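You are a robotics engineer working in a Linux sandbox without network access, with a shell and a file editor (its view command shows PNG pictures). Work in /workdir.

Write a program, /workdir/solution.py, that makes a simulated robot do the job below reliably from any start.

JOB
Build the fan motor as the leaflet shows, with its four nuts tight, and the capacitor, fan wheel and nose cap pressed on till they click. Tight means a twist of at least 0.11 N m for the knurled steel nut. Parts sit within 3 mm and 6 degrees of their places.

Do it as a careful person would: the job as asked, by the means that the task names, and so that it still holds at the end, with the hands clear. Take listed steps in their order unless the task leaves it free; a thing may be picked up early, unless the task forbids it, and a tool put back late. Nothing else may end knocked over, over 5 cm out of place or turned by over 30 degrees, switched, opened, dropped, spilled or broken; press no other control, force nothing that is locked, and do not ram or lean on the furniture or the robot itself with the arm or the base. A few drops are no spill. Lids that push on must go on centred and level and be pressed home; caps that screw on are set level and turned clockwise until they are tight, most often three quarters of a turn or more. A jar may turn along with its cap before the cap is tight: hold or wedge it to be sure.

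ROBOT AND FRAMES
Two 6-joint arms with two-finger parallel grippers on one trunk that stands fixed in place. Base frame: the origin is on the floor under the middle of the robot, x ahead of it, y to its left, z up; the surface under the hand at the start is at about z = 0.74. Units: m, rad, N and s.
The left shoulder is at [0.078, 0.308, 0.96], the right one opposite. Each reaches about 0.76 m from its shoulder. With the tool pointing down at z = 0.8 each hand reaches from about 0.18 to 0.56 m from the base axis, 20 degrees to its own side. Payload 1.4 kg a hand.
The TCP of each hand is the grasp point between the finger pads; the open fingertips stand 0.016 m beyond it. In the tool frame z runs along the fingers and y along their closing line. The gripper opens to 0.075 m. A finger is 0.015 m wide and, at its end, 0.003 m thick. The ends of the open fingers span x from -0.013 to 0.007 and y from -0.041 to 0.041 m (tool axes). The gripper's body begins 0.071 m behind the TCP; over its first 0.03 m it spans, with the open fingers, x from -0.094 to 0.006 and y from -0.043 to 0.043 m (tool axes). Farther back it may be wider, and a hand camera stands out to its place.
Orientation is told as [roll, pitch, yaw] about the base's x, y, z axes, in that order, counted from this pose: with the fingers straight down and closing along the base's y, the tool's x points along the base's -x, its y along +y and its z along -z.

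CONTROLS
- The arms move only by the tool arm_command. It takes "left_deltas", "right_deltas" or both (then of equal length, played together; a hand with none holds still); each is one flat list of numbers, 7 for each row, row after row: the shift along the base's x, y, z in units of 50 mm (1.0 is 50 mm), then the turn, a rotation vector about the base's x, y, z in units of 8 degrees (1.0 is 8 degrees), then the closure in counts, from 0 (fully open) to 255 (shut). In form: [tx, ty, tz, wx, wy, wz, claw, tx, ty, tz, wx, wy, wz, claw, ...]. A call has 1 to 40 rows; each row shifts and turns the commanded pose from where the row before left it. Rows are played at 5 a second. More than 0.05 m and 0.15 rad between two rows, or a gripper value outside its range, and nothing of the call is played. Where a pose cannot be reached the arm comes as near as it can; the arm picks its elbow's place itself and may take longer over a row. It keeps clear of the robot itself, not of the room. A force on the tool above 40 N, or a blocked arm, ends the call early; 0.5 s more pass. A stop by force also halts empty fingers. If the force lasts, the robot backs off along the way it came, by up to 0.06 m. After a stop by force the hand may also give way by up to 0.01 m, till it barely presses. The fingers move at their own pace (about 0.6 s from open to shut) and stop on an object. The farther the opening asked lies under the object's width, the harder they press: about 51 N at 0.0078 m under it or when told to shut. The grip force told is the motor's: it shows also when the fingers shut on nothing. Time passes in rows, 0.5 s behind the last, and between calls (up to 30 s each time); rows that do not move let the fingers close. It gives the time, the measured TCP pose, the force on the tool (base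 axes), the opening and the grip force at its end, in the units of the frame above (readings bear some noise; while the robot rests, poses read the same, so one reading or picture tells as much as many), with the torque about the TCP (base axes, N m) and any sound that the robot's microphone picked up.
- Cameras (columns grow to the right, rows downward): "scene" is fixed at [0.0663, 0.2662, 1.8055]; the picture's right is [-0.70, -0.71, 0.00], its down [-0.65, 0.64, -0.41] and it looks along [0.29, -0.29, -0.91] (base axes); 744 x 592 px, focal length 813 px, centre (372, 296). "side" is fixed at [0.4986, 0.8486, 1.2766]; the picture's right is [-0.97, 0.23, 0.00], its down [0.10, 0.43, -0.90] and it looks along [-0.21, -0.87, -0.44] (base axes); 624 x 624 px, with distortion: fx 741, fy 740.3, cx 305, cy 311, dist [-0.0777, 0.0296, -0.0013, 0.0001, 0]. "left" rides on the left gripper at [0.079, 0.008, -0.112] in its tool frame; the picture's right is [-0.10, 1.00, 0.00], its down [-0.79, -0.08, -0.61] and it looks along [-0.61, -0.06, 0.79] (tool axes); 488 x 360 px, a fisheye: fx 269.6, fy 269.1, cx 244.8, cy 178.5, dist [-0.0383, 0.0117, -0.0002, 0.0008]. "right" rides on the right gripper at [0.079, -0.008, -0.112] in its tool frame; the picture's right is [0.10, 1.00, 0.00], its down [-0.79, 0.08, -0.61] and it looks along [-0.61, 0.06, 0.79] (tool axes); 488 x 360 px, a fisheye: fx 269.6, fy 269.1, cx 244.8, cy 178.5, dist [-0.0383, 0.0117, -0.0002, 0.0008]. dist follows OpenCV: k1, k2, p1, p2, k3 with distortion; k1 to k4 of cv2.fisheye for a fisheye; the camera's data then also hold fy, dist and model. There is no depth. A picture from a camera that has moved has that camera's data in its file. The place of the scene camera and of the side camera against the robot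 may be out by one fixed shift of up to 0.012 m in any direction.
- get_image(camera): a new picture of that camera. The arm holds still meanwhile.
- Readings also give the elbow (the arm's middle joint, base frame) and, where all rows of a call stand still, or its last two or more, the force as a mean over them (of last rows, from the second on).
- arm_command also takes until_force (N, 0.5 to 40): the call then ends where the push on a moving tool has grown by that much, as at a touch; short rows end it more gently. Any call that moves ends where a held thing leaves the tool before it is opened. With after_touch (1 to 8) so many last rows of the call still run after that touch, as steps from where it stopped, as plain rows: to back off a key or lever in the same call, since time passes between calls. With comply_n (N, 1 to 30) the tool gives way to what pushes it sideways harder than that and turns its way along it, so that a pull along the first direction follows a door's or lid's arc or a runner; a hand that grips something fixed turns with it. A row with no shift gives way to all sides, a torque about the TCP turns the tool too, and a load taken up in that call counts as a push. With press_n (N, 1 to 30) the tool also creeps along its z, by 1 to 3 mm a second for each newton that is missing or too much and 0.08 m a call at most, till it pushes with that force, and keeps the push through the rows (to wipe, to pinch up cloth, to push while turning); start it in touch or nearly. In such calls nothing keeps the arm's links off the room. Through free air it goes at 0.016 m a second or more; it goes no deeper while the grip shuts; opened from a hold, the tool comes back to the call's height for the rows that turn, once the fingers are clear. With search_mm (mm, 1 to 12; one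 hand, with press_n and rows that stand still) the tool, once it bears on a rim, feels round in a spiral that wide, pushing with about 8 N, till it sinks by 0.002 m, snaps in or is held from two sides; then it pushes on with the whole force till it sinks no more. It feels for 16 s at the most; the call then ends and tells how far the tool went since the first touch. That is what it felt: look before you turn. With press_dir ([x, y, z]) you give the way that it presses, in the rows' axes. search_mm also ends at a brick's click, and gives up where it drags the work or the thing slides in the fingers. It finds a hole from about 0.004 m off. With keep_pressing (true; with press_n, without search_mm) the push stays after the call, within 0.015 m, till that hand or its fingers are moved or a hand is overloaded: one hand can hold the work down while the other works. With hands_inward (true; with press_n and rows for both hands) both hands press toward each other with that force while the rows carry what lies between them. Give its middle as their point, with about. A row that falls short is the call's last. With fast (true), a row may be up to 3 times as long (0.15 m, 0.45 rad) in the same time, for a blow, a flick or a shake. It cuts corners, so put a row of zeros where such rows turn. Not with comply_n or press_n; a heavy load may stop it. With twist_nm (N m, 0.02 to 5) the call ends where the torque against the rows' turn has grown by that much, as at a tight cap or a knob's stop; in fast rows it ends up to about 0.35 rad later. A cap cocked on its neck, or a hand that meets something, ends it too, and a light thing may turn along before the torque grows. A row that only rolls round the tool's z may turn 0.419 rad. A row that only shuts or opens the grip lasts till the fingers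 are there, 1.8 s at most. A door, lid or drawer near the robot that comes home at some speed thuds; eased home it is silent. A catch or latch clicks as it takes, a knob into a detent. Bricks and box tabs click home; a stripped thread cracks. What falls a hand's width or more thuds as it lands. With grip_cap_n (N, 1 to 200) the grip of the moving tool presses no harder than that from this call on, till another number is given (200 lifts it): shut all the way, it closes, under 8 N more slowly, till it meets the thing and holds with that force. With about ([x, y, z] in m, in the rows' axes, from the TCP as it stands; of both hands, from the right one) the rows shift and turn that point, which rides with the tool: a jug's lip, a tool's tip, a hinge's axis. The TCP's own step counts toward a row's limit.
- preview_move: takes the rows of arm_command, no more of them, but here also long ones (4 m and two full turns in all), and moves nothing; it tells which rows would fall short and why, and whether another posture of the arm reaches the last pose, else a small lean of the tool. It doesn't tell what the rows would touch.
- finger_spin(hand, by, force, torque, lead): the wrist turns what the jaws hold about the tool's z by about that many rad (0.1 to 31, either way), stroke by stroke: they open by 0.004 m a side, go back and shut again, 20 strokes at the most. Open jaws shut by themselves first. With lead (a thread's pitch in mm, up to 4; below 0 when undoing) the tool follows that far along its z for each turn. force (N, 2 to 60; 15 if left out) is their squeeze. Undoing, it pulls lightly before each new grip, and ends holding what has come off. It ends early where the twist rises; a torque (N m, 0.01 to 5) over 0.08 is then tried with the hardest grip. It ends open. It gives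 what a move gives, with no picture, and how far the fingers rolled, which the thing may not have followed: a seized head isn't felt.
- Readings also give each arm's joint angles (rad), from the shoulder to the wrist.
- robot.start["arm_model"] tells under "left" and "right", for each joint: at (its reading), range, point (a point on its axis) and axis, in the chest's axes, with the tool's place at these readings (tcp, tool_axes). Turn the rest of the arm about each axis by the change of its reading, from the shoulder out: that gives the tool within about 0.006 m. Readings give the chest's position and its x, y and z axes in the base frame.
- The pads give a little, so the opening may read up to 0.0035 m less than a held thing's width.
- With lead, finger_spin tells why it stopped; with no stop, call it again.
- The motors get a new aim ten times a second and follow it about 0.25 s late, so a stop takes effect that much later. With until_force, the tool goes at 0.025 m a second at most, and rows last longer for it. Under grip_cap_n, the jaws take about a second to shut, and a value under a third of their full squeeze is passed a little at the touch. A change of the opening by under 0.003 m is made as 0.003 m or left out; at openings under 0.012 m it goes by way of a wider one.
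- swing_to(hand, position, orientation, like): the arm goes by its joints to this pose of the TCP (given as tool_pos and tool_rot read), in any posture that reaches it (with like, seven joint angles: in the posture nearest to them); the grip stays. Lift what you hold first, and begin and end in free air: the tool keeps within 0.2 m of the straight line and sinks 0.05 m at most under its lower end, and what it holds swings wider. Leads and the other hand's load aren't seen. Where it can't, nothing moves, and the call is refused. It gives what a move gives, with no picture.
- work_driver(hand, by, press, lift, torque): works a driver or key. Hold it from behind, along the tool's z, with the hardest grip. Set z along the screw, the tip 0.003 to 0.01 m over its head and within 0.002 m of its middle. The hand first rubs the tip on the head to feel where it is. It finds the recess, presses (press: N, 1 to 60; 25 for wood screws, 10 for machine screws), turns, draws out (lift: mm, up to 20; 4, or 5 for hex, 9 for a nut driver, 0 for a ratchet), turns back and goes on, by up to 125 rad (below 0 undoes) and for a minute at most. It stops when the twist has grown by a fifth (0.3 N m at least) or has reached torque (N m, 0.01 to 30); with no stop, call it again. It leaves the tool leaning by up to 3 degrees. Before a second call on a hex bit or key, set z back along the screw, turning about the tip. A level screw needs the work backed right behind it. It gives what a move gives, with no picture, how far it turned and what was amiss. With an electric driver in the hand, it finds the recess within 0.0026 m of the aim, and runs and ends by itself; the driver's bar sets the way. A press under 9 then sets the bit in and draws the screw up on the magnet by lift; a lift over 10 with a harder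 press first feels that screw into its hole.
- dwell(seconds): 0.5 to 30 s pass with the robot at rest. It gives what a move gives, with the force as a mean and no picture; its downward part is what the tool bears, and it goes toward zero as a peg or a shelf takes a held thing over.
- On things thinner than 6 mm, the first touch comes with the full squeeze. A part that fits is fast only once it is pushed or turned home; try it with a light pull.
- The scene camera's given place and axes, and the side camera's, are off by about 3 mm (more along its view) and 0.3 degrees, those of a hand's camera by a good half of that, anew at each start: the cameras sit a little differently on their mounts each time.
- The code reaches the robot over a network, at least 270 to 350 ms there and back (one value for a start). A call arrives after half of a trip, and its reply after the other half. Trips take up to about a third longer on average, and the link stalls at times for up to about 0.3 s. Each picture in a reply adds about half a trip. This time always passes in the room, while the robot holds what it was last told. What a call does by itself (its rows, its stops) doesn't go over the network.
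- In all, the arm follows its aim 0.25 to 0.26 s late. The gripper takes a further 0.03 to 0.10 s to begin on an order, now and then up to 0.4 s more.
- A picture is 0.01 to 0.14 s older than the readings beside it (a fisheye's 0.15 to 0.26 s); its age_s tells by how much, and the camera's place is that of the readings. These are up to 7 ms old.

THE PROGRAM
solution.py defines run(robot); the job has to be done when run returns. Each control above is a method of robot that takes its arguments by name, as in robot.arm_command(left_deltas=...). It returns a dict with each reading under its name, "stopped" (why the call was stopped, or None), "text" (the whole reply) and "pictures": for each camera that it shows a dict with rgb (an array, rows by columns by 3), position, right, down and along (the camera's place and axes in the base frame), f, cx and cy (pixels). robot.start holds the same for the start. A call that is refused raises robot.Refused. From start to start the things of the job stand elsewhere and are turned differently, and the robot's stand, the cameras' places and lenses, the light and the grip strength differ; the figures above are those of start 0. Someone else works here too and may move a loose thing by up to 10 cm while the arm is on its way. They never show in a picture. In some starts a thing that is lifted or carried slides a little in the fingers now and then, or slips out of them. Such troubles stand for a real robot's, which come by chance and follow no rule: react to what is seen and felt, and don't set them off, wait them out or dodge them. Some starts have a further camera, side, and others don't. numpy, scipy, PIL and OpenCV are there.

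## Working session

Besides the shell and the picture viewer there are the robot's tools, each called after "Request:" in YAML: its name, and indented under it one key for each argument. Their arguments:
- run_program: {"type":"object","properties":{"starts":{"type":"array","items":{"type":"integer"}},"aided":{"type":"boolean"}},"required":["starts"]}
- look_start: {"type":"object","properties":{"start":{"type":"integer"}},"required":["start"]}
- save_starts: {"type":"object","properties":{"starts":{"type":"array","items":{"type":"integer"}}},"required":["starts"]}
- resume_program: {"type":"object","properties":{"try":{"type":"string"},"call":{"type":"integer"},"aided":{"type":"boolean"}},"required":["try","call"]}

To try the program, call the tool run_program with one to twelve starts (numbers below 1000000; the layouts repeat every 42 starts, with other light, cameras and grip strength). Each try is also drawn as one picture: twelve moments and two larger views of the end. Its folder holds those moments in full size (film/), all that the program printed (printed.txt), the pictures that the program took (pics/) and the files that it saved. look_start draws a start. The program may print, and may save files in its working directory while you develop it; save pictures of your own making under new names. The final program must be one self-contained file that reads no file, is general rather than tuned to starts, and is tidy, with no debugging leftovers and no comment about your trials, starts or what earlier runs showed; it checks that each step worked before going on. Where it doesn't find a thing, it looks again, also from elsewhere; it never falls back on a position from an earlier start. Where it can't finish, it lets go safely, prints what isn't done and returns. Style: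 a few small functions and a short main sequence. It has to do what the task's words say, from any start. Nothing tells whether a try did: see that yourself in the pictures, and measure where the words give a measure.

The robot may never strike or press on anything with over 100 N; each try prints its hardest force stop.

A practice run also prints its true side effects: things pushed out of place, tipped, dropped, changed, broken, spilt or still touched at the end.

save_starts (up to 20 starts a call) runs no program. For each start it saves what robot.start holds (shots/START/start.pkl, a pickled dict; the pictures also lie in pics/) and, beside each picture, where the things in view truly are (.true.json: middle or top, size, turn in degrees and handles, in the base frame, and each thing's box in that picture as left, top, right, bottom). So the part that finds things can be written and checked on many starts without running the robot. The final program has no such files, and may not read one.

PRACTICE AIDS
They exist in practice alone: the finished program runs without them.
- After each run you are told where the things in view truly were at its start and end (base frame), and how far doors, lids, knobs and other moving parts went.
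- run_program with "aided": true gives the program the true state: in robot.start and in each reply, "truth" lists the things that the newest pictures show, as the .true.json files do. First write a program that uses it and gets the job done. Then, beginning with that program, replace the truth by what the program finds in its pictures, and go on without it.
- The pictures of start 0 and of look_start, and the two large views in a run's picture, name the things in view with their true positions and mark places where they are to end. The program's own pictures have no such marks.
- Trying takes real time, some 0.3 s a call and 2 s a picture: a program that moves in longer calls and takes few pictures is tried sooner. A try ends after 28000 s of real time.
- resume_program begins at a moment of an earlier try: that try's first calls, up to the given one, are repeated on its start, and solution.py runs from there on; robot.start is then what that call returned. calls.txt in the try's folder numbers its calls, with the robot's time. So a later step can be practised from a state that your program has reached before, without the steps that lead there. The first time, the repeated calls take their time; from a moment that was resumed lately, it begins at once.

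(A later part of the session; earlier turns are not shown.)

```bash
cd /workdir && cat src/f_arm.py src/g_cell.py
```

```text
# ---------------------------------------------------------------- an arm that learns its own errors

DOWN = np.diag([-1.0, 1.0, -1.0, 1.0])
WIDEST = 0.0752
AT_EASE = angles_for(frame(0.24 * X) @ DOWN)
ERRORS = np.array([
    (0.025, 0.025, 0.006, 0.015, 0.015, 0.02),  # the robot's stand against the bench
    (0.015, 0.015, 0.02, 0.045, 0.045, 0.035),  # the joints' zeros
    (1e-5, 0.001, 0.001, 0.008, 0.02, 1e-5),  # their give under the arm's weight, per N m
    (0.001, 0.001, 0.001, 0.003, 0.003, 0.003),  # the hand against the last joint
    (0.0025, 0.001, 0.0012, 0.002, 0.002, 0.002),  # play, which changes as the joints move
]).ravel()
PLAY = np.array([0.006, 0.05, 0.05, 0.08, 0.08, 0.08])  # the travel over which it changes


class Arm:
    """One arm. Readings and aims are in the robot's frame, tool poses in the bench frame."""

    def __init__(self, robot, side):
        self.robot, self.side, self.mount = robot, side, MOUNTS[side]
        self.shoulder = frame((0.06, 0.3 if side == "left" else -0.3, 0.96))
        self.stand, self.base, self.errors, self.doubt = np.eye(4), np.eye(4), np.zeros(30), np.diag(ERRORS ** 2)
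        self.claw, self.part, self.hold, self.angles, self.clicked = 0, None, None, None, False
        self.read(robot.start)
        self.aim, self.lead = self.reading, np.zeros(6)
        fingers = Fit([View(robot.start["pictures"][side], self.mount, [])], hand(self.opening), spread(1.5, 1.5, 0.2, 0.2),
                      self.mount[:3, 3])
        self.mount = inv(fingers.motion) @ self.mount

    def read(self, reply):
        self.reading = frame(reply[self.side + "_tool_pos"])
        self.reading[:3, :3] = Rotation.from_euler("xyz", reply[self.side + "_tool_rot"]).as_matrix() @ DOWN[:3, :3]
        self.opening, self.reply = reply[self.side + "_finger_gap"], reply
        self.listen(reply)
        angles = angles_for(inv(self.shoulder) @ self.reading)
        if self.angles is not None:
            self.forget(np.maximum(np.abs(angles - self.angles) - 0.001, 0) / PLAY)
        self.angles = angles

    def listen(self, reply):
        self.clicked |= any(sound in str(reply.get("heard")) for sound in ("snap", "click"))

    def forget(self, share):
        """Makes the play in the joints uncertain again."""
        keep = np.r_[np.ones(24), np.exp(-share * np.ones(6))]
        self.errors = self.errors * keep
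        self.doubt = self.doubt * np.outer(keep, keep) + np.diag((1 - keep ** 2) * ERRORS ** 2)

    def tool_at(self, angles, errors=None):
        """Where the tool truly is at these readings of the joints."""
        stand, zero, give, flange, play = (self.errors if errors is None else errors).reshape(5, 6)
        bent = chain(angles + zero + play + give * weight_torques(angles))[6]
        return frame(stand[:3], stand[3:]) @ self.stand @ self.shoulder @ bent @ frame(flange[:3], flange[3:])

    def angles_to(self, tools, near=None, reach=1.0):
        """The readings of the joints at which the tool truly has these poses."""
        stand, zero, give, flange, play = self.errors.reshape(5, 6)
        bent = angles_for(inv(self.footing @ self.shoulder) @ tools @ inv(frame(flange[:3], flange[3:])), reach)
        return bent - zero - play - give * weight_torques(bent - zero if near is None else near)

    @property
    def footing(self):
        return frame(self.errors[:3], self.errors[3:6]) @ self.stand

    def adopt(self, errors, doubt):
        """Takes on new errors. The robot's frame follows, by way of the posture in which the readings are true."""
        self.errors, self.doubt = errors, doubt
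        self.base = frame((self.tool_at(AT_EASE) - self.shoulder @ chain(AT_EASE)[6])[:3, 3])

    @property
    def tool(self):
        return self.tool_at(self.angles)

    def riders(self):
        """The bodies that move with the tool, in its frame."""
        return hand(self.opening) + [(CAMERA, np.eye(4))] + self.load()

    def load(self):
        return [(self.part.kind.solids, self.hold)] if self.part else []

    def view(self, reply=None):
        reply = reply or self.robot.get_image(camera=self.side)
        self.listen(reply)
        return View(reply["pictures"][self.side], self.tool @ self.mount, moved(inv(self.mount), hand(self.opening)))

    def locate(self, view, bodies, others=(), tries=400):
        """Fits known bodies to the view; gives the fit and the errors of the arm that follow from it."""
        tool = self.tool
        slopes = np.array([gap_between(self.tool_at(self.angles, self.errors + 1e-5 * e), tool)
                           for e in np.eye(30)]).T * 1e5
        doubt = slopes @ self.doubt @ slopes.T
        wide = 2 * doubt + spread(0.5, 0.5, 0.15, 0.15)
        fit = Fit([view], bodies, wide, tool[:3, 3], others, tries)
        gain = self.doubt @ slopes.T @ inv(np.eye(6) + fit.info @ (doubt + spread(0.1, 0.1, 0.05, 0.05)))
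        pull = (fit.info + inv(wide)) @ gap_between(inv(fit.motion) @ tool, tool)
        return fit, (self.errors + gain @ pull, self.doubt - gain @ fit.info @ slopes @ self.doubt)

    def play(self, aims):
        """Plays rows through these aims."""
        rows = []
        for aim in aims:
            step = gap_between(aim, self.aim)
            count = int(max(size(step[:3]) / 0.049, size(step[3:]) / 0.149)) + 1
            rows += [[*step[:3] / 0.05 / count, *step[3:] / (8 * DEG) / count, self.claw]] * count
            self.aim = aim
        for first in range(0, len(rows), 40):
            deltas = [float(value) for row in rows[first:first + 40] for value in row]
            self.read(self.robot.arm_command(**{self.side + "_deltas": deltas}))
            if self.reply["stopped"]:
                break
        if stop := self.reply["stopped"] or size((self.aim - self.reading)[:3, 3]) > 0.04 and "fell short":
            self.aim = self.reading
            self.rest()
            raise Trouble("the %s arm %s" % (self.side, stop))

    def rest(self):
        """Sets the aim where the tool is, so that the arm no longer pushes."""
        aim, self.lead = self.reading, np.zeros(6)
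        turn = Rotation.from_matrix(aim[:3, :3] @ DOWN[:3, :3]).as_euler("xyz")
        with suppress(self.robot.Refused):
            self.read(self.robot.swing_to(hand=self.side, position=aim[:3, 3].tolist(), orientation=turn.tolist(),
                                          like=list(self.reply[self.side + "_joint angles"])))
            self.aim = aim

    def aim_for(self, angles):
        return self.shoulder @ chain(angles + self.lead)[6]

    def aims_through(self, stops, speed):
        """Aims along a path through these joint angles."""
        aims, last = [], angles_for(inv(self.shoulder) @ self.aim) - self.lead
        for stop in np.clip(np.reshape(stops, (-1, 6)), LIMITS[:, 0] + 0.01, LIMITS[:, 1] - 0.01):
            fine = [self.aim_for(last + (stop - last) * k / 8) for k in range(9)]
            steps = np.array([gap_between(b, a) for a, b in zip(fine, fine[1:])]).reshape(8, 2, 3)
            count = int(max(8 * (np.linalg.norm(steps, axis=2) / (speed / 5, 0.145)).max(), abs(stop - last)[2] / 0.09)) + 1
            aims += [self.aim_for(last + (stop - last) * (k + 1) / count) for k in range(count)]
            last = stop
        return aims

    def go(self, *goals, speed=0.07, opening=None):
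        """Moves the tool along straight lines through some poses; with an opening, sets the fingers to it first."""
        stops, last = [], self.tool
        if opening is not None:
            self.claw = round(255 * float(np.clip(1 - opening / WIDEST, 0, 1)))
        for goal in goals:
            step = gap_between(goal, last)
            count = int(size(step[:3]) / 0.025 + size(step[3:]) / 0.29) + 1
            stops += [self.angles_to(twist(step * (k + 1) / count, last[:3, 3]) @ last, reach=FULL_REACH) for k in range(count)]
            last = goal
        self.play([self.aim] * (opening is not None) + self.aims_through(stops, speed))

    def above(self, pose, height):
        """A tool pose so much higher; beside the robot's trunk also farther out."""
        return frame((0.6 * height * (pose[0, 3] < self.base[0, 3] + 0.185), 0, height)) @ pose

    def learn(self, goal, share):
        """Makes the aim lead the tool by a share of what it lacks to a pose."""
        self.lead = np.clip(self.lead + share * (self.angles_to(goal) - self.angles), -2.5 * DEG, 2.5 * DEG)

    def settle(self, goal, within, tries=3):
        """Comes down on a pose in free air, from above since the joints stick where they reverse. Tells whether it is near."""
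        for _ in range(tries):
            self.go(raised(goal, 0.008), raised(goal, 0.008), goal, speed=0.025)
            miss = gap_between(goal, self.tool)
            self.learn(goal, 0.9 if size(miss[:3]) > 2 * MM else 0.5)
            if size(miss[:2]) < within and abs(miss[2]) < 1.5 * MM:
                break
        log('   settle',six(miss)[:3],'lead',(self.lead/DEG).round(1))
        return size(miss[:3]) < 4 * MM

    def feel(self, name):
        return np.array(self.reply[self.side + "_" + name])


# ---------------------------------------------------------------- the work place

EXTREMES = np.array([(0.102, y, -0.105, 1) for y in (-0.024, 0.024)] + [(-0.094, 0, -0.051, 1)])


def hand_poses(point, headings, leans):
    """Tool poses at a point, for all these headings and forward leans of the fingers."""
    return np.array([frame(point, Z * heading) @ frame(turn=-Y * lean) @ DOWN for heading in headings for lean in leans])


def steps_to(length, longest):
    """Equal steps from above zero to a length."""
    return np.linspace(0, length, 2 + int(length / longest))[1:] if length > MM else []


def strain(arm, tools, lean=20 * DEG):
    """How awkward these tool poses are for the arm, given the best lean or None; infinite where it cannot take them."""
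    angles = arm.angles_to(tools, near=arm.angles)
    room, tilt = leeway(angles), np.arccos(np.clip(-tools[..., 2, 2], -1, 1))
    cost = (np.maximum(0.3 - room, 0) / 0.15) ** 2 + angles ** 2 @ (0.3, 0, 0, 0, 0.5, 0.2)
    cost += 0 if lean is None else ((tilt - lean) / (20 * DEG)) ** 2
    extremes = np.swapaxes(tools @ EXTREMES.T, -1, -2)
    return np.where((room > 0.04) & (extremes[..., 2] > floor_at(extremes)).all(-1), cost, np.inf)


class Cell:
    """The robot at its bench, with all that is known about the parts."""

    def __init__(self, robot):
        self.robot, self.arms = robot, [Arm(robot, side) for side in MOUNTS]
        self.parts, self.duds, self.motor, self.turns = [], [], np.eye(4), itertools.cycle((0, 0.9, -0.9))

    def built(self, but=None):
        seated = [p for p in self.parts if p.seat is not None and p is not but]
        return [(BASE, self.motor)] + [(p.kind.solids, self.motor @ p.seat) for p in seated]

    def loose(self):
        return [p for p in self.parts if p.seat is None and all(p is not arm.part for arm in self.arms)]

    def in_the_way(self):
        """The parts that may hide the bench or the motor."""
        return [p.body for p in self.loose()] + [body for arm in self.arms for body in moved(arm.tool, arm.load())]

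    def bodies(self, but=None):
        return [(BENCH, np.eye(4))] + self.built(but) + [p.body for p in self.loose() if p is not but]

    def room(self, arm, but=None):
        """All that stands still."""
        return self.bodies(but) + [(TRUNK, arm.base)]

    def other(self, arm):
        return self.arms[arm is self.arms[0]]

    def find_bench(self):
        """Finds the bench in front of the robot, in the first pictures."""
        for arm in self.arms:
            found = []
            for x, y in itertools.product(np.arange(0.30, 0.65, 0.08), np.arange(-0.25, 0.1, 0.08)):
                arm.stand = frame((-x, -y, -0.74 + TABLE))
                fit, state = arm.locate(arm.view(self.robot.start), self.bodies())
                found.append((fit.quality * min(fit.count, 300), arm.stand, state))
            _, arm.stand, state = max(found, key=lambda f: f[0])
            arm.adopt(*state)
            arm.rest()

    def look(self, arm):
        """Takes a picture and learns from it where the hand is."""
        other = self.other(arm)
        for _ in range(2):
            view = arm.view()
            if other.part:
                view.riders += moved(inv(view.pose) @ other.tool, hand(other.opening) + [(CAMERA, np.eye(4))])
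            fit, state = arm.locate(view, [(BENCH, np.eye(4))] + self.built(), self.in_the_way())
            if fit.quality > 0.24:
                arm.adopt(*state)
                view.pose = arm.tool @ arm.mount
                break
            arm.forget(1)
        return view

    def find_motor(self, view):
        """Follows the motor within the play of its jig."""
        fit = Fit([view], self.built(), spread(0.5, 0.01, 0.01, 0.3), self.motor[:3, 3], self.in_the_way(), 30)
        log('   motor q %.2f n %d'%(fit.quality,fit.count),six(fit.step),six(gap_between(self.motor,np.eye(4))))
        if fit.quality > 0.2:
            self.motor = fit.motion @ self.motor

    def travel(self, arm, goal):
        """Takes the hand to a pose, over all that is in the way."""
        if not self.other(arm).part:
            self.park(self.other(arm))
        self.cross(arm, goal)

    def around(self, arm):
        """All that a hand may run into."""
        other = self.other(arm)
        return Obstacles(self.room(arm) + moved(other.tool, other.riders()))

    def cross(self, arm, goal):
        start, world, riders = arm.tool, self.around(arm), Obstacles(arm.riders())
        ends = np.array([start, goal])
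        end_gaps = np.array([world.gaps_to(riders, pose).min() for pose in ends])
        level = max(start[2, 3], goal[2, 3])
        if size(goal[:2, 3] - start[:2, 3]) > 0.06:
            tallest = max([0.04] + [carry(p.pose, p.kind.corners)[:, 2].max() for p in self.loose()])
            level = max(level, tallest + 0.025 + start[2, 3] - carry(start, riders.points)[:, 2].min())
        ways = []
        for top in *(level + np.arange(0, 0.2, 0.03)), -1:
            up, down = ([arm.angles_to(arm.above(pose, h), reach=EASY_REACH) for h in steps_to(top - pose[2, 3], 0.04)] for pose in ends)
            stops = np.clip([*up, *down[::-1], arm.angles_to(goal, reach=FULL_REACH)], LIMITS[:, 0] + 0.02, LIMITS[:, 1] - 0.02)
            tools = np.array([arm.tool_at(q) for a, b in zip([arm.angles, *stops], stops)
                              for q in np.linspace(a, b, 2 + int(size(b - a) / 0.06))[1:]])
            gaps = np.array([world.gaps_to(riders, tool).min() for tool in tools])
            needs = np.minimum(0.018, (end_gaps - 2 * MM + 0.4 * cdist(tools[:, :2, 3], ends[:, :2, 3])).min(1))
            ways.append((gaps.min() > min(0, end_gaps[0] - MM), (gaps - needs).min(), stops))
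            if ways[-1][0] and ways[-1][1] > 0:
                break
        free, margin, stops = max(ways, key=lambda way: way[:2])
        log('   cross ends',np.round(end_gaps*1000,1),'margin %.1f top %.3f'%(margin*1000,top))
        if not free or end_gaps[1] < -MM:
            raise Trouble("there is no free way")
        aims = arm.aims_through(stops, 0.14 if margin > 0 else 0.07)
        arm.play(aims + aims[-1:])
        arm.lead += 0.8 * (stops[-1] - arm.angles)

    def open_clear(self, arm, opening):
        """Opens the fingers, after lifting them to where they have room."""
        if opening > arm.opening:
            world, fingers = self.around(arm), swept_hand(arm.opening, opening)
            height = next((h for h in np.arange(0, 0.15, 0.01) if world.gaps_to(fingers, arm.above(arm.tool, h)).min() > 0.006), 0)
            if height:
                arm.go(arm.above(arm.tool, height))
        arm.go(opening=opening)

    def park(self, arm):
        side = np.sign(arm.shoulder[1, 3])
        goal = arm.base @ hand_poses((0.27, side * 0.44, 1.0), [side * 0.5], [0.15])[0]
        if size(goal[:3, 3] - arm.tool[:3, 3]) > 0.03:
            self.cross(arm, goal)

    def look_at(self, point, turn):
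        """A view down on a point from a safe height; with turn, from one side."""
        tools = hand_poses(point, np.arange(-12, 12) * 15 * DEG, np.arange(-25, 45, 5) * DEG)
        sight = tools[:, :3, :3] @ (-0.31, 0, 0.95)
        eye = tools[:, :3, :3] @ (0.079, 0, -0.112)
        tools[:, :3, 3] += sight * (np.maximum(0.18 + eye[:, 2:], 0.1) - point[2]) / sight[:, 2:] - eye
        best = (np.inf, None, None)
        for arm in self.arms:
            world, riders = Obstacles(self.room(arm)), Obstacles(arm.riders())
            cost = strain(arm, tools, 0) + (arm.angles_to(tools, arm.angles)[:, 5] - turn) ** 2
            for k in np.argsort(cost):
                if cost[k] >= best[0]:
                    break
                screened = hidden([(TRUNK, arm.base)], (tools[k] @ arm.mount)[:3, 3], point[None] - 0.008 * X)[0]
                if not screened and world.gaps_to(riders, tools[k]).min() > 0.019:
                    best = (cost[k], arm, tools[k])
        if best[1] is None:
            raise Trouble("no hand can look there")
        self.travel(*best[1:])
        return self.look(best[1])

    def survey(self):
        """Looks over the whole bench, each time from another side, for all parts that are not in the motor."""
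        rows = zip((0.32, 0.17, 0.02, -0.13, -0.28, -0.43), itertools.cycle([(-0.205, 0.01), (0.01, -0.205)]))
        turn = next(self.turns)
        views = [self.look_at(np.array([x, y, 0]), turn) for y, xs in rows for x in xs]
        self.parts = [p for p in self.parts if p.seat is not None]
        wanted = [kind for kind in STEPS for _ in kind.seats[sum(p.kind is kind for p in self.parts):]]
        self.parts += seek_all(views, wanted, self.room(self.arms[0]) + self.duds)
        log_survey(self,views)

    def find_again(self, part):
        """Looks for a part round the place where it was last seen."""
        views = [self.look_at(part.middle * (1, 1, 0), turn) for turn in (-0.6, 0.6)]
        self.parts.remove(part)
        self.parts = seek_all(views, [part.kind], self.room(self.arms[0]) + self.duds) + self.parts
        log_found(self,views,part)

    def distrust(self, part):
        """Passes over the place of a part from now on, if it was only faintly seen there."""
        if part.quality < SURE:
            self.duds.append(part.body)

    def find(self, kind):
        """A loose part of this kind; one that a hand has been at is looked for anew."""
        for part in self.loose():
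            if part.home is not None:
                self.find_again(part)
        for surveys in range(4):
            for part in self.loose():
                if part.kind is kind:
                    return part
            if surveys > 1:
                self.duds = []
            self.survey()
        raise Trouble("no %s is to be seen" % kind.name)
```

```bash
cd /workdir && cat src/h_plan.py
```

```text
# ---------------------------------------------------------------- choosing a grasp and a way

LEANS = np.array([frame(turn=-Y * lean * DEG) for lean in range(-35, 56, 5)])
TIPS = np.array([(0.007, 0, 0.016), (-0.0055, 0, 0.016)])
PINCH = np.array([-0.001, 0, 0.009])
TO_TAKE, TO_FREE = 0.012, 0.006  # how much wider than a part the fingers open
MEETING = [(0.37, 0, 0.92), (0.31, 0, 0.92)]  # where the hands meet, in the robot's frame
BACK_OFF = frame(-0.07 * Z)  # how a hand draws back from the other
Move = namedtuple("Move", "cost arm width hold goal way", defaults=(np.inf, None, None, None, None, None))


def cheapest(moves):
    return min(moves, key=lambda move: move.cost, default=Move())


def spun(pose, turns):
    """The poses that look like this one."""
    return np.array([pose @ frame(turn=Z * k * 2 * np.pi / turns) for k in range(turns)])


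def grasps(kind, pose):
    """The tool poses that grip a part, and the widths between the fingers."""
    tools, widths = [], []
    for width, height, axis in kind.grips:
        if axis is None and abs(pose[2, 2]) > 0.8:
            axes = spun(pose, ROUND)[:, :3, 1]
        else:
            axes = np.outer((1, -1), unit(np.cross(pose[:3, 2], Z)) if axis is None else pose[:3, :3] @ axis)
        place = carry(pose, Z * height)
        floor = floor_at(place)
        sunk = min(0.0055, place[2] - floor - MM)
        for across in axes[np.abs(axes[:, 2]) < 0.3]:
            upright, back = np.eye(4), unit(np.cross(Z, across))
            upright[:3, :3] = np.c_[back, across, np.cross(back, across)]
            leaning = upright @ LEANS
            rise = (leaning[:, 2, :3] @ (PINCH - TIPS).T).max(1, keepdims=True) - sunk
            step = (floor_at(place - 0.016 * back) - floor_at(place + 0.016 * back)) * (floor < 0)  # keeps off the mat's edge
            leaning[:, :3, 3] = place - leaning[:, :3, :3] @ PINCH + Z * (rise + 0.18 * abs(step)) + 0.27 * step * back
            tools, widths = tools + list(leaning), widths + [width] * len(LEANS)
    return np.array(tools).reshape(-1, 4, 4), widths


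def crowding(world, bodies, poses):
    """A cost that grows as the bodies, on a way through some poses, come near to things; infinite where they touch."""
    cost = 0
    for pose in poses:
        gaps = world.gaps_to(bodies, pose)
        if gaps.min() < 0.3 * MM:
            return np.inf
        cost = max(cost, 3 * np.exp(-gaps / (1.5 * MM)).sum() + np.exp(-gaps.min() / (5 * MM)))
        if gaps.min() > 0.012:
            break
    return cost


class Planner:
    """Weighs the ways to get one part to its seat."""

    def __init__(self, cell, part, seat):
        self.cell, self.part, self.kind, self.memory = cell, part, part.kind, {}
        self.seats = raised(cell.motor @ spun(seat, self.kind.turns), self.kind.drop)
        self.world = Obstacles(cell.room(cell.arms[0], but=part))

    def crowded(self, tool, width, spare):
        key = (width, spare, (tool * 1e4 + 0.37).round().astype(int).tobytes())
        if key not in self.memory:
            way = (self.cell.arms[0].above(tool, height) for height in (0, 0.012, 0.025, 0.04, 0.06))
            self.memory[key] = crowding(self.world, swept_hand(width - MM, width + spare), way)
        return self.memory[key]

    def best(self, pose, goals, extras, way, arms=None, beside=()):
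        """The best move from a pose to one of some goals, which have extra costs. The bodies beside go with the part."""
        best, kind = Move(), self.kind
        itself = Obstacles(moved(pose, [(kind.solids, np.eye(4)), *beside]))
        picks, widths = grasps(kind, pose)
        turns = (0, -0.4, -0.8) if kind is NUT and way == "seat" else (0,)
        grips = inv(pose) @ picks
        if way == "mat" and kind.turns == ROUND:  # any of its diameters may be the one that it is tilted about
            grips = np.array([frame(turn=-Z * np.arctan2(grip[1, 1], grip[0, 1])) @ grip for grip in grips])
        places = np.array([goals[:, None] @ frame(turn=Z * turn) @ grips for turn in turns])
        lean = None if way == "hand" else 20 * DEG
        after = places[0] @ BACK_OFF if way == "hand" else raised(places[0], 0.03 if way == "mat" else kind.depth + 0.02)
        for arm in arms or self.cell.arms:
            costs = strain(arm, picks) + strain(arm, raised(picks, 0.03)) + extras[:, None]
            if way == "hand":
                costs[places[0, ..., 1, 2] * np.sign(arm.shoulder[1, 3]) > 0.1] = np.inf  # the wrist keeps to its own side
            if way == "seat":
                costs += 8 * (places[0, ..., 2, 2] > -0.73)  # the wrist yields where the fingers lean far
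            if len(turns) > 1:
                costs[:, picks[:, 2, 0] > -0.1] = np.inf  # only a view from the side shows which way up a nut is
            able = np.isfinite(costs)
            costs[able] += strain(arm, places[:, able], lean).mean(0) + strain(arm, after[able], lean)
            taking = {}
            for g, k in zip(*np.unravel_index(np.argsort(costs, axis=None), costs.shape)):
                cost, width = costs[g, k], widths[k]
                if cost >= best.cost:
                    break
                for place in places[:, g, k]:
                    if cost + taking.get(k, 0) < best.cost:
                        cost += self.crowded(place, width, TO_FREE) / len(turns)
                if cost < best.cost and k not in taking:
                    taking[k] = (crowding(itself, swept_hand(width + TO_TAKE, width + TO_TAKE), [picks[k], raised(picks[k], 0.015)])
                                 + self.crowded(picks[k], width, TO_TAKE))
                if cost + taking.get(k, 0) < best.cost:
                    hold = inv(picks[k]) @ pose
                    best = Move(cost + taking[k], arm, width, hold, places[0, g, k] @ hold, way)
        return best

    def to_seat(self, pose, **limits):
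        """The best move of an upright part to its seat."""
        return self.best(pose, self.seats, np.zeros(len(self.seats)), "seat", **limits) if pose[2, 2] > 0.8 else Move()

    def meetings(self):
        """For each giving arm: the poses in which the other hand can take the part, their costs, and that hand."""
        found = []
        for giver, taker in itertools.permutations(self.cell.arms):
            last = self.to_seat(self.seats[0], arms=[taker])
            tools = np.vstack([hand_poses(carry(taker.base, point), np.arange(-12, 12) * 15 * DEG, [0, 0.2, 0.4])
                               for point in MEETING])
            for hold in spun(last.hold, min(self.kind.turns, 12)) if last.arm else []:
                waiting = moved(inv(hold), hand(last.width + TO_TAKE) + [(CAMERA, np.eye(4))])
                costs = 2 * strain(taker, tools) + last.cost
                found.append((giver, (tools @ hold)[costs < last.cost + 6], costs[costs < last.cost + 6], waiting))
        return found

    def to_hand(self, pose):
        """The best move of a part that lies on the mat to where the other hand can take it upright."""
        if floor_at(carry(pose, self.kind.middle)) < 0:
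            return Move()
        return cheapest(self.best(pose, goals, costs, "hand", [giver], waiting) for giver, goals, costs, waiting in self.meetings)

    def free_spots(self):
        """A few places on the mat, far apart, with room to set the part down."""
        spots = np.mgrid[-0.15:0.08:0.02, -0.3:0.3:0.02, 0:1].reshape(3, -1).T
        points = self.world.points[(self.world.points[:, 2] > 0) & (self.world.points[:, 2] < 0.15)]
        room = cdist(spots[:, :2], points[:, :2]).min(1) - self.kind.radius
        chosen = []
        while room.max() > 0.015 and len(chosen) < 7:
            chosen.append(spots[np.argmax(np.minimum(room, 0.05) - 0.05 * np.abs(spots[:, 1]) - (room <= 0.015))])
            room[np.linalg.norm(spots - chosen[-1], axis=1) < 0.075] = 0
        return chosen

    def stages(self, tilt, ways):
        """Poses in which to let go of the part so that it comes to rest with a tilt; with the costs from there on."""
        kind, goals, extras = self.kind, [], []
        slips = {0: 0, 20: 3, -20: 3} if 90 in kind.tilts else {0: 0}
        for spot in self.free_spots():
            cost = None
            for yaw in range(0, 360, 45 if tilt else 15):
                if cost is None or tilt or kind.turns < ROUND:
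                    cost = cheapest(way(resting(kind, spot, tilt, yaw)) for way in ways).cost + 5
                for slip, extra in slips.items():
                    alike = spun(resting(kind, spot, tilt + slip, yaw), 2 if tilt == 90 else 1)
                    goals, extras = goals + list(alike), extras + [cost + extra] * len(alike)
        return np.array(goals).reshape(-1, 4, 4), np.array(extras)

    def next_move(self):
        """The move to the seat; or, where that is awkward, to a place from which it is easier."""
        kind, pose = self.kind, self.part.pose
        ways = [lambda start: self.to_seat(start) if kind.stands or start[2, 2] > 0.8 else self.to_hand(start)]
        move = ways[0](pose)
        for tilt in [0] * kind.stands + [90] * (90 in kind.tilts) + [180] * int(pose[2, 2] < -0.8):
            if move.cost < 5 + 10 * len(ways):
                break
            goals, extras = self.stages(tilt, ways)
            ways.append(functools.partial(self.best, goals=goals, extras=extras, way="mat"))
            move = cheapest([move, ways[-1](pose)])
        return move


def widest_arc(cell, nut):
    """The arm and its tool poses, in clockwise order, for the widest stroke round a nut at its seat."""
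    width = NUT.grips[0][0]
    tools = grasps(NUT, cell.motor @ nut.seat)[0].reshape(ROUND, -1, 4, 4)[::-1, 7:]
    world, fingers = Obstacles(cell.room(cell.arms[0], but=nut)), swept_hand(width - MM, width + TO_FREE + MM)
    strains = np.array([strain(arm, tools) for arm in cell.arms])
    for k in np.argwhere(np.isfinite(strains).any(0)):
        gap = world.gaps_to(fingers, tools[tuple(k)]).min()
        strains[(..., *k)] += np.inf if gap < 1.5 * MM else 4 * np.exp(-gap / (2 * MM))
    arcs = [(strains[a, steps % ROUND, lean].max() + 40 / count, a, lean, steps % ROUND)
            for a, first, lean in np.argwhere(np.isfinite(strains)) for count in range(2, 11)
            for steps in [np.arange(first, first + count + 1)]]
    cost, a, lean, steps = min(arcs, key=lambda arc: arc[0], default=(np.inf,) * 4)
    if cost == np.inf:
        raise Trouble("no hand has room to turn a nut")
    return cell.arms[a], tools[steps, lean]
```

```bash
cd /workdir && cat src/i_work.py
```

```text
# ---------------------------------------------------------------- taking and setting down

def refit(cell, view, part, doubt):
    """Corrects the pose of a part; tells how well it fits the view."""
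    fit = Fit([view], [part.body], doubt, part.middle, cell.bodies(but=part))
    log('  refit',part.kind.name,'q %.2f n %d'%(fit.quality,fit.count),six(fit.step))
    if fit.quality > 0.3:
        part.pose = fit.motion @ part.pose
    log_shot(cell,view,part,'%.2f'%fit.quality)
    return fit.quality


def slack(arm, slide):
    """The doubt about a part that may have slid in the fingers by so many mm."""
    axes = np.kron(np.eye(2), arm.tool[:3, :3])
    own = np.diag(np.square([slide * MM, 0.2 * MM, slide * MM, 0.3 * DEG, 3 * slide * DEG, 0.3 * DEG]))
    return axes @ own @ axes.T + spread(0, slide, 0, 2 * slide)


def centred(kind, hold, move):
    """The pose in the hand into which the shutting fingers force a part."""
    _, height, axis = next(grip for grip in kind.grips if grip[0] == move.width)
    across = unit(hold[1, :3] * (1, 1, 0)) if axis is None else move.hold[1, :3]
    place = carry(hold, Z * height)
    return twist(np.r_[-Y * place[1], np.cross(hold[:3, :3] @ across, Y)], place) @ hold


def holds(arm):
    """Whether the part is still between the fingers."""
    return arm.part and arm.opening > min(width for width, _, _ in arm.part.kind.grips) - 4.5 * MM


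def come_to(arm, goal, within):
    if not arm.settle(goal, within):
        raise Trouble("the arm does not get there")


def confirm(cell, view, part, doubt, least):
    """Makes sure that a part is where and how it was seen."""
    if refit(cell, view, part, doubt) < least:
        cell.distrust(part)
        raise Trouble("the %s is not where it was" % part.kind.name)
    if part.kind in TWO_ENDED and part in cell.loose() and turn_round([view], part, doubt, cell.bodies(but=part), 3):
        part.home = None
        raise Trouble("the %s lies the other way round" % part.kind.name)


def take(cell, part, move):
    """Shuts a hand on a part that rests or that the other hand holds out."""
    arm, kind, giver = move.arm, part.kind, cell.other(move.arm)
    top = carry(part.pose, kind.corners)[:, 2].max()
    doubt = spread(3, 3, 2, 3) if giver.part else spread(2, 0.2, 1.5 if kind in (CAPACITOR, FAN) else 0.2, 4)
    grasp = part.pose @ inv(move.hold)
    cell.open_clear(arm, move.width + TO_TAKE)
    cell.travel(arm, arm.above(grasp, max(0.03, top + 0.03 - grasp[2, 3])))
    for height, share, least in (0.012, 1, 0.3), (0, 0.3, 0.2):
        confirm(cell, cell.look(arm), part, share * doubt, least)
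        come_to(arm, raised(part.pose @ inv(move.hold), height), 1.2 * MM)
    hold = centred(kind, inv(arm.tool) @ part.pose, move)
    with suppress(Trouble):  # the robot may take a part that squashes for one that has left
        arm.go(opening=move.width - 0.5 * MM if kind is FELT else 0)
    log('  gap %.1f force %.1f'%(arm.opening*1000,arm.feel('grip_force')))
    if not -4.5 * MM < arm.opening - move.width < 3 * MM or arm.feel("grip_force") < 1.5:
        raise Trouble("the fingers missed the %s" % kind.name)
    arm.part, arm.hold, arm.clicked = part, hold, False
    if giver.part:
        giver.part = None
        giver.go(giver.tool @ BACK_OFF, opening=giver.opening + TO_TAKE)
    view, part.pose = cell.look(arm), arm.tool @ hold
    refit(cell, view, part, slack(arm, 0.6))
    arm.hold = inv(arm.tool) @ part.pose
    log('  hold off plan',six(gap_between(arm.hold,move.hold)))


def pick(cell, part, move):
    """Takes a part up."""
    arm = move.arm
    take(cell, part, move)
    part.home, low = part.pose, arm.tool
    arm.go(raised(low, 0.014))
    if arm.tool[2, 3] < low[2, 3] + 0.003:
        raise Trouble("the %s does not come up" % part.kind.name)
    arm.go(arm.above(low, 0.035))
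    check_hold(cell, arm)


def hand_over(cell, planner, move):
    """Holds the part out and takes it with the other hand. Gives that hand's move."""
    giver, part = move.arm, move.arm.part
    cell.travel(giver, holding(giver, move.goal))
    watch(cell, giver)
    beside = moved(inv(giver.hold), hand(giver.opening) + [(CAMERA, np.eye(4))])
    move = planner.to_seat(part.pose, arms=[cell.other(giver)], beside=beside)
    log_move(part,move)
    if move.arm is None:
        raise Trouble("the other hand cannot take the %s" % part.kind.name)
    take(cell, part, move)
    part.home = frame(planner.free_spots()[0]) @ frame(turn=rotvec(part.pose))
    return move


def watch(cell, arm):
    """Looks where the hand and the motor are, and whether the part has slid in the fingers. Tells whether it is seen."""
    part, view = arm.part, cell.look(arm)
    if not holds(arm):
        raise Trouble("the %s slipped from the fingers" % part.kind.name)
    if size(arm.tool[:2, 3]) < 0.1:
        cell.find_motor(view)
    part.pose, known = arm.tool @ arm.hold, cell.bodies(but=part)
    firm, slid = (Fit([view], [part.body], slack(arm, slide), part.middle, known, 100) for slide in (0.15, 2))
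    log('  watch firm %.2f n %d'%(firm.quality,firm.count),six(firm.step),'slid %.2f'%slid.quality,six(slid.step))
    fit = slid if slid.quality > 1.3 * firm.quality + 0.05 else firm
    seen = Part(part.kind, fit.motion @ part.pose, fit.quality)
    if seen.quality < 0.38 and fit.count > 15:
        swings = [twist(np.r_[0, 0, 0, angle * arm.tool[:3, 1]], carry(arm.tool, PINCH)) for angle in (0, -0.3, 0.3, -0.6, 0.6)]
        guesses = [(swing @ raised(part.pose, -drop), slack(arm, 2))
                   for swing in swings for drop in np.arange(0, 0.005 + 0.3 * part.kind.height, 0.004)]
        far = match([view], part.kind, guesses, known)
        log('  far %.2f'%far.quality,six(gap_between(far.pose,part.pose)) if far.quality else '')
        seen = far if far.quality > max(0.35, 1.3 * seen.quality) else seen
    if seen.quality > 0.3:
        part.pose, arm.hold = seen.pose, inv(arm.tool) @ seen.pose
    log_shot(cell,view,part,'%.2f %.2f'%(firm.quality,slid.quality))
    return seen.quality > 0.3


def check_hold(cell, arm):
    if not watch(cell, arm) and not watch(cell, arm):
        raise Trouble("the %s does not sit in the fingers as it should" % arm.part.kind.name)


def holding(arm, pose, height=0.0):
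    """The tool pose that holds the part so high above a pose."""
    return raised(pose @ inv(arm.hold), height)


def height_over(arm, pose):
    return (arm.tool @ arm.hold - pose)[2, 3]


def let_go(arm):
    """Opens the fingers a little and draws the hand up."""
    if arm.part:
        arm.part.pose = arm.tool @ arm.hold
    arm.rest()
    arm.go(opening=arm.opening + TO_FREE + MM)
    arm.part = None
    arm.go(arm.above(arm.tool, 0.03))


def set_down(cell, arm, pose):
    """Sets the held part down in a free place."""
    cell.travel(arm, arm.above(holding(arm, pose), 0.03))
    watch(cell, arm)
    arm.settle(holding(arm, pose, 0.008), 2 * MM)
    arm.go(holding(arm, pose, -MM), speed=0.02)
    let_go(arm)


# ---------------------------------------------------------------- putting parts in

NUDGES = np.array([(0, 0), (-1, 0), (1, 0), (0, 0), (0, 0.8), (0, -0.8), (-2, 0), (2, 0)]) * MM


def rub(arm, centre, *radii):
    """Circles round a tool pose, so that the part finds its hole."""
    circle = np.arange(9) * np.pi / 4
    arm.go(centre, *[frame((r * np.cos(a), r * np.sin(a), 0)) @ centre for r in radii for a in circle], centre)


def sink(arm, pose, height):
    """Lowers the held part to a height above a pose; tells whether it got there."""
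    goal = holding(arm, pose, height)
    arm.go(goal, speed=0.015)
    log('  sink to %.1f'%(height*1000),six(gap_between(arm.tool@arm.hold,pose)),arm.feel('force'))
    for radii in (0.002, 0.003), (0.004, 0.005):
        if height_over(arm, pose) > height + 0.003:
            rub(arm, holding(arm, pose, height_over(arm, pose) - 0.002), *radii)
            arm.go(goal, speed=0.015)
            log('  rubbed     ',six(gap_between(arm.tool@arm.hold,pose)),arm.feel('force'))
    lack = height_over(arm, pose) - height
    arm.learn(raised(goal, lack), 0.3)
    return lack < 0.003


def hover(cell, arm, seat, height, nudge):
    """Holds the part at a height over its seat, nudged along and across the line of sight. Gives the pose aimed at."""
    for _ in range(2):
        watch(cell, arm)
        across = unit(arm.tool[:3, 1] * (1, 1, 0))
        pose = frame(nudge @ [np.cross(across, Z), across]) @ cell.motor @ seat
        arm.settle(holding(arm, pose, height), 0.8 * MM, 2)
    log('  hover',nudge*1000,six(gap_between(arm.tool@arm.hold,pose)))
    return pose


def press(arm, pose):
    """Pushes the held part down towards a pose; tells whether it clicks."""
    for depth in np.arange(0.002, 0.036, 0.002):
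        if arm.clicked or arm.feel("force")[2] > (32 if arm.part.kind is FAN else 22) or height_over(arm, pose) < -0.006:
            break
        arm.go(holding(arm, pose, -depth))
        log('  press %.0f'%(depth*1000),six(gap_between(arm.tool@arm.hold,pose)),arm.feel('force'),arm.clicked)
    return arm.clicked


def lower(cell, arm, seat):
    """Lowers the held part into its seat in short steps. Where it catches, lifts it a little and tries again."""
    kind = arm.part.kind
    level = kind.depth
    for nudge in NUDGES:
        pose, sunk = hover(cell, arm, seat, level + 0.003, nudge), True
        height = min(level, height_over(arm, pose))
        while sunk and height > kind.drop:
            height = max(min(height + 0.001, height_over(arm, pose)) - 0.006, kind.drop)
            sunk = sink(arm, pose, height)
        if kind.clicks and height_over(arm, pose) < 0.008 and press(arm, pose):
            return
        if sunk and not kind.clicks:
            watch(cell, arm)
            if height_over(arm, pose) < kind.drop + 0.004 and size((arm.part.pose - pose)[:2, 3]) < 0.004:
                return
        astray = size((arm.tool @ arm.hold - pose)[:2, 3]) > 0.004
        level = kind.depth if astray else max(height_over(arm, pose) + 0.5 * MM, 0.006 * kind.clicks)
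        arm.go(raised(arm.tool, level + 0.01 - height_over(arm, pose)))
    raise Trouble("the %s does not go in" % kind.name)


def start_nut(cell, arm, seat):
    """Sets the held nut on its stud and turns it into the thread."""
    for nudge in NUDGES:
        pose = hover(cell, arm, seat, NUT.depth + 0.002, nudge)
        arm.go(holding(arm, pose, MM), speed=0.015)
        log('  nut down',six(gap_between(arm.tool@arm.hold,pose)),arm.feel('force'))
        rub(arm, holding(arm, pose, MM), 0.003)
        watch(cell, arm)
        miss = gap_between(arm.part.pose, cell.motor @ seat)
        log('  nut rubbed',six(miss),arm.feel('force'))
        if size(miss[:2]) < 1.5 * MM and miss[2] < NUT.depth - 0.3 * MM:
            return arm.go(*[holding(arm, pose @ frame(turn=-Z * turn), MM) for turn in (0.4, 0.8)])
        arm.go(raised(arm.tool, 0.01))
    raise Trouble("a nut does not go on its stud")


def check_seat(cell, arm, part):
    """Makes sure that a part is in its seat, or a nut on its stud; gives how far above the seat it is."""
    view, kind = cell.look(arm), part.kind
    cell.find_motor(view)
    part.pose = cell.motor @ part.seat
    lifts = np.arange(0.0025 * (kind is NUT), kind.depth, 0.006)
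    fits = [Fit([view], [(kind.solids, raised(part.pose, lift))], spread(0.3, 2, 1, 1), part.middle + Z * lift, cell.bodies(but=part), 100)
            for lift in lifts]
    k = np.argmax([max(1.3 * fits[0].quality, 0.4)] + [fit.quality for fit in fits[1:]])
    lift = lifts[k] + fits[k].step[2]
    log('  seated q %.2f n %d lift %.1f'%(fits[0].quality,fits[0].count,lift*1000),six(fits[0].step),[round(f.quality,2) for f in fits[1:]])
    log_shot(cell,view,part,'seat %.2f'%fits[k].quality,fits[k].motion@raised(part.pose,lifts[k]))
    if fits[k].quality < 0.1 and fits[k].count > 20:
        part.seat = None
        raise Trouble("the %s is not in its seat" % kind.name)
    if lift > 0.003 and kind is not NUT and not kind.clicks and fits[k].quality > 0.4:
        part.pose, part.seat, part.home = raised(part.pose, lift), None, None
        raise Trouble("the %s is stuck above its seat" % kind.name)
    return lift


def insert(cell, arm, goal):
    """Puts the held part into the motor."""
    part, kind = arm.part, arm.part.kind
    seat = raised(inv(cell.motor) @ goal, -kind.drop)
    cell.travel(arm, holding(arm, cell.motor @ seat, max(kind.depth + 0.012, 0.075 - seat[2, 3])))
    if height_over(arm, seat) > kind.depth + 0.02:
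        watch(cell, arm)
        arm.go(holding(arm, cell.motor @ seat, kind.depth + 0.012), speed=0.04)
    (start_nut if kind is NUT else lower)(cell, arm, seat)
    part.seat = seat
    let_go(arm)
    check_seat(cell, arm, part)


def tighten(cell, nut):
    """Turns a nut down in strokes till it has twice taken well over the torque that counts as tight."""
    arm, arc = widest_arc(cell, nut)
    width, firm = NUT.grips[0][0], 0
    log('  arc',len(arc),tool_txt(arm,arc[0]),tool_txt(arm,arc[-1]))
    cell.open_clear(arm, width + TO_FREE + MM)
    cell.travel(arm, raised(arc[0], 0.03))
    cell.look(arm)
    come_to(arm, raised(arc[0], 0.018), MM)
    for stroke in range(int(9 * ROUND / (len(arc) - 1))):
        if stroke % 3 == 0:
            lift = check_seat(cell, arm, nut)
            come_to(arm, raised(arc[0], lift), 1.5 * MM)
        arm.go(*raised(arc[1:], lift - MM), opening=0)
        if arm.opening < width - 4.5 * MM:
            nut.seat = None
            raise Trouble("a nut came off its stud")
        nut.twists.append(arm.feel("moment")[2])
        firm += lift < 1.5 * MM and nut.twists[-1] > np.median(nut.twists) + 0.14
        log('  stroke',stroke,'lift %.2f'%(lift*1000),'Mz',nut.twists[-1],six(gap_between(arm.tool,raised(arc[-1],lift-MM)))[:3],arm.feel('force'),'gap %.1f'%(arm.opening*1000),arm.reply.get('heard',''))
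        if firm == 2:
            return let_go(arm)
        arm.go(*raised(arc[-2::-1], lift), opening=width + TO_FREE + MM)
    raise Trouble("a nut does not get tight")


# ---------------------------------------------------------------- the job

def clear_hands(cell):
    """After a mishap: puts what a hand holds back where it came from, and frees the hands."""
    for arm in cell.arms:
        arm.rest()
        if holds(arm) and arm.part.seat is None:
            arm.go(raised(arm.tool, 0.02 + arm.part.kind.depth * (size(arm.tool[:2, 3]) < 0.07)), speed=0.03)
            set_down(cell, arm, arm.part.home)
        elif arm.part or arm.feel("grip_force") > 1.5:
            let_go(arm)


def advance(cell, kind, seat):
    """Moves a part of this kind into its seat, or to a place from which that is easier."""
    part = cell.find(kind)
    planner, part.home = Planner(cell, part, seat), part.pose
    move = planner.next_move()
    log_move(part,move)
    if move.arm is None:
        cell.distrust(part)
        raise Trouble("no hand can take the %s to its place" % kind.name)
    pick(cell, part, move)
    if move.way == "hand":
        move = hand_over(cell, planner, move)
    (insert if move.way == "seat" else set_down)(cell, move.arm, move.goal)


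def install(cell, kind, seat):
    """Gets a part into its seat, by as many moves and tries as that takes."""
    troubled = False
    for _ in range(12):
        try:
            if troubled:
                clear_hands(cell)
            troubled = False
            for part in cell.parts:
                if part.kind is kind and part.seat is not None and size((part.seat - seat)[:3, 3]) < MM:
                    return tighten(cell, part) if kind is NUT else None
            advance(cell, kind, seat)
        except Trouble as trouble:
            print("trying again:", trouble)
            log_trouble(cell,trouble)
            troubled = True
    raise Trouble("the %s could not be put in" % kind.name)


def run(robot):
    cell = Cell(robot)
    steps = [(kind, seat) for kind in STEPS for seat in kind.seats]
    try:
        cell.find_bench()
        while steps:
            install(cell, *steps[0])
            steps.pop(0)
    except Trouble as trouble:
        print("stopped:", trouble, "- not done:", ", ".join(kind.name for kind, _ in steps))
        with suppress(Trouble):
            clear_hands(cell)
    for arm in cell.arms:
        with suppress(Trouble):
            cell.park(arm)
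```

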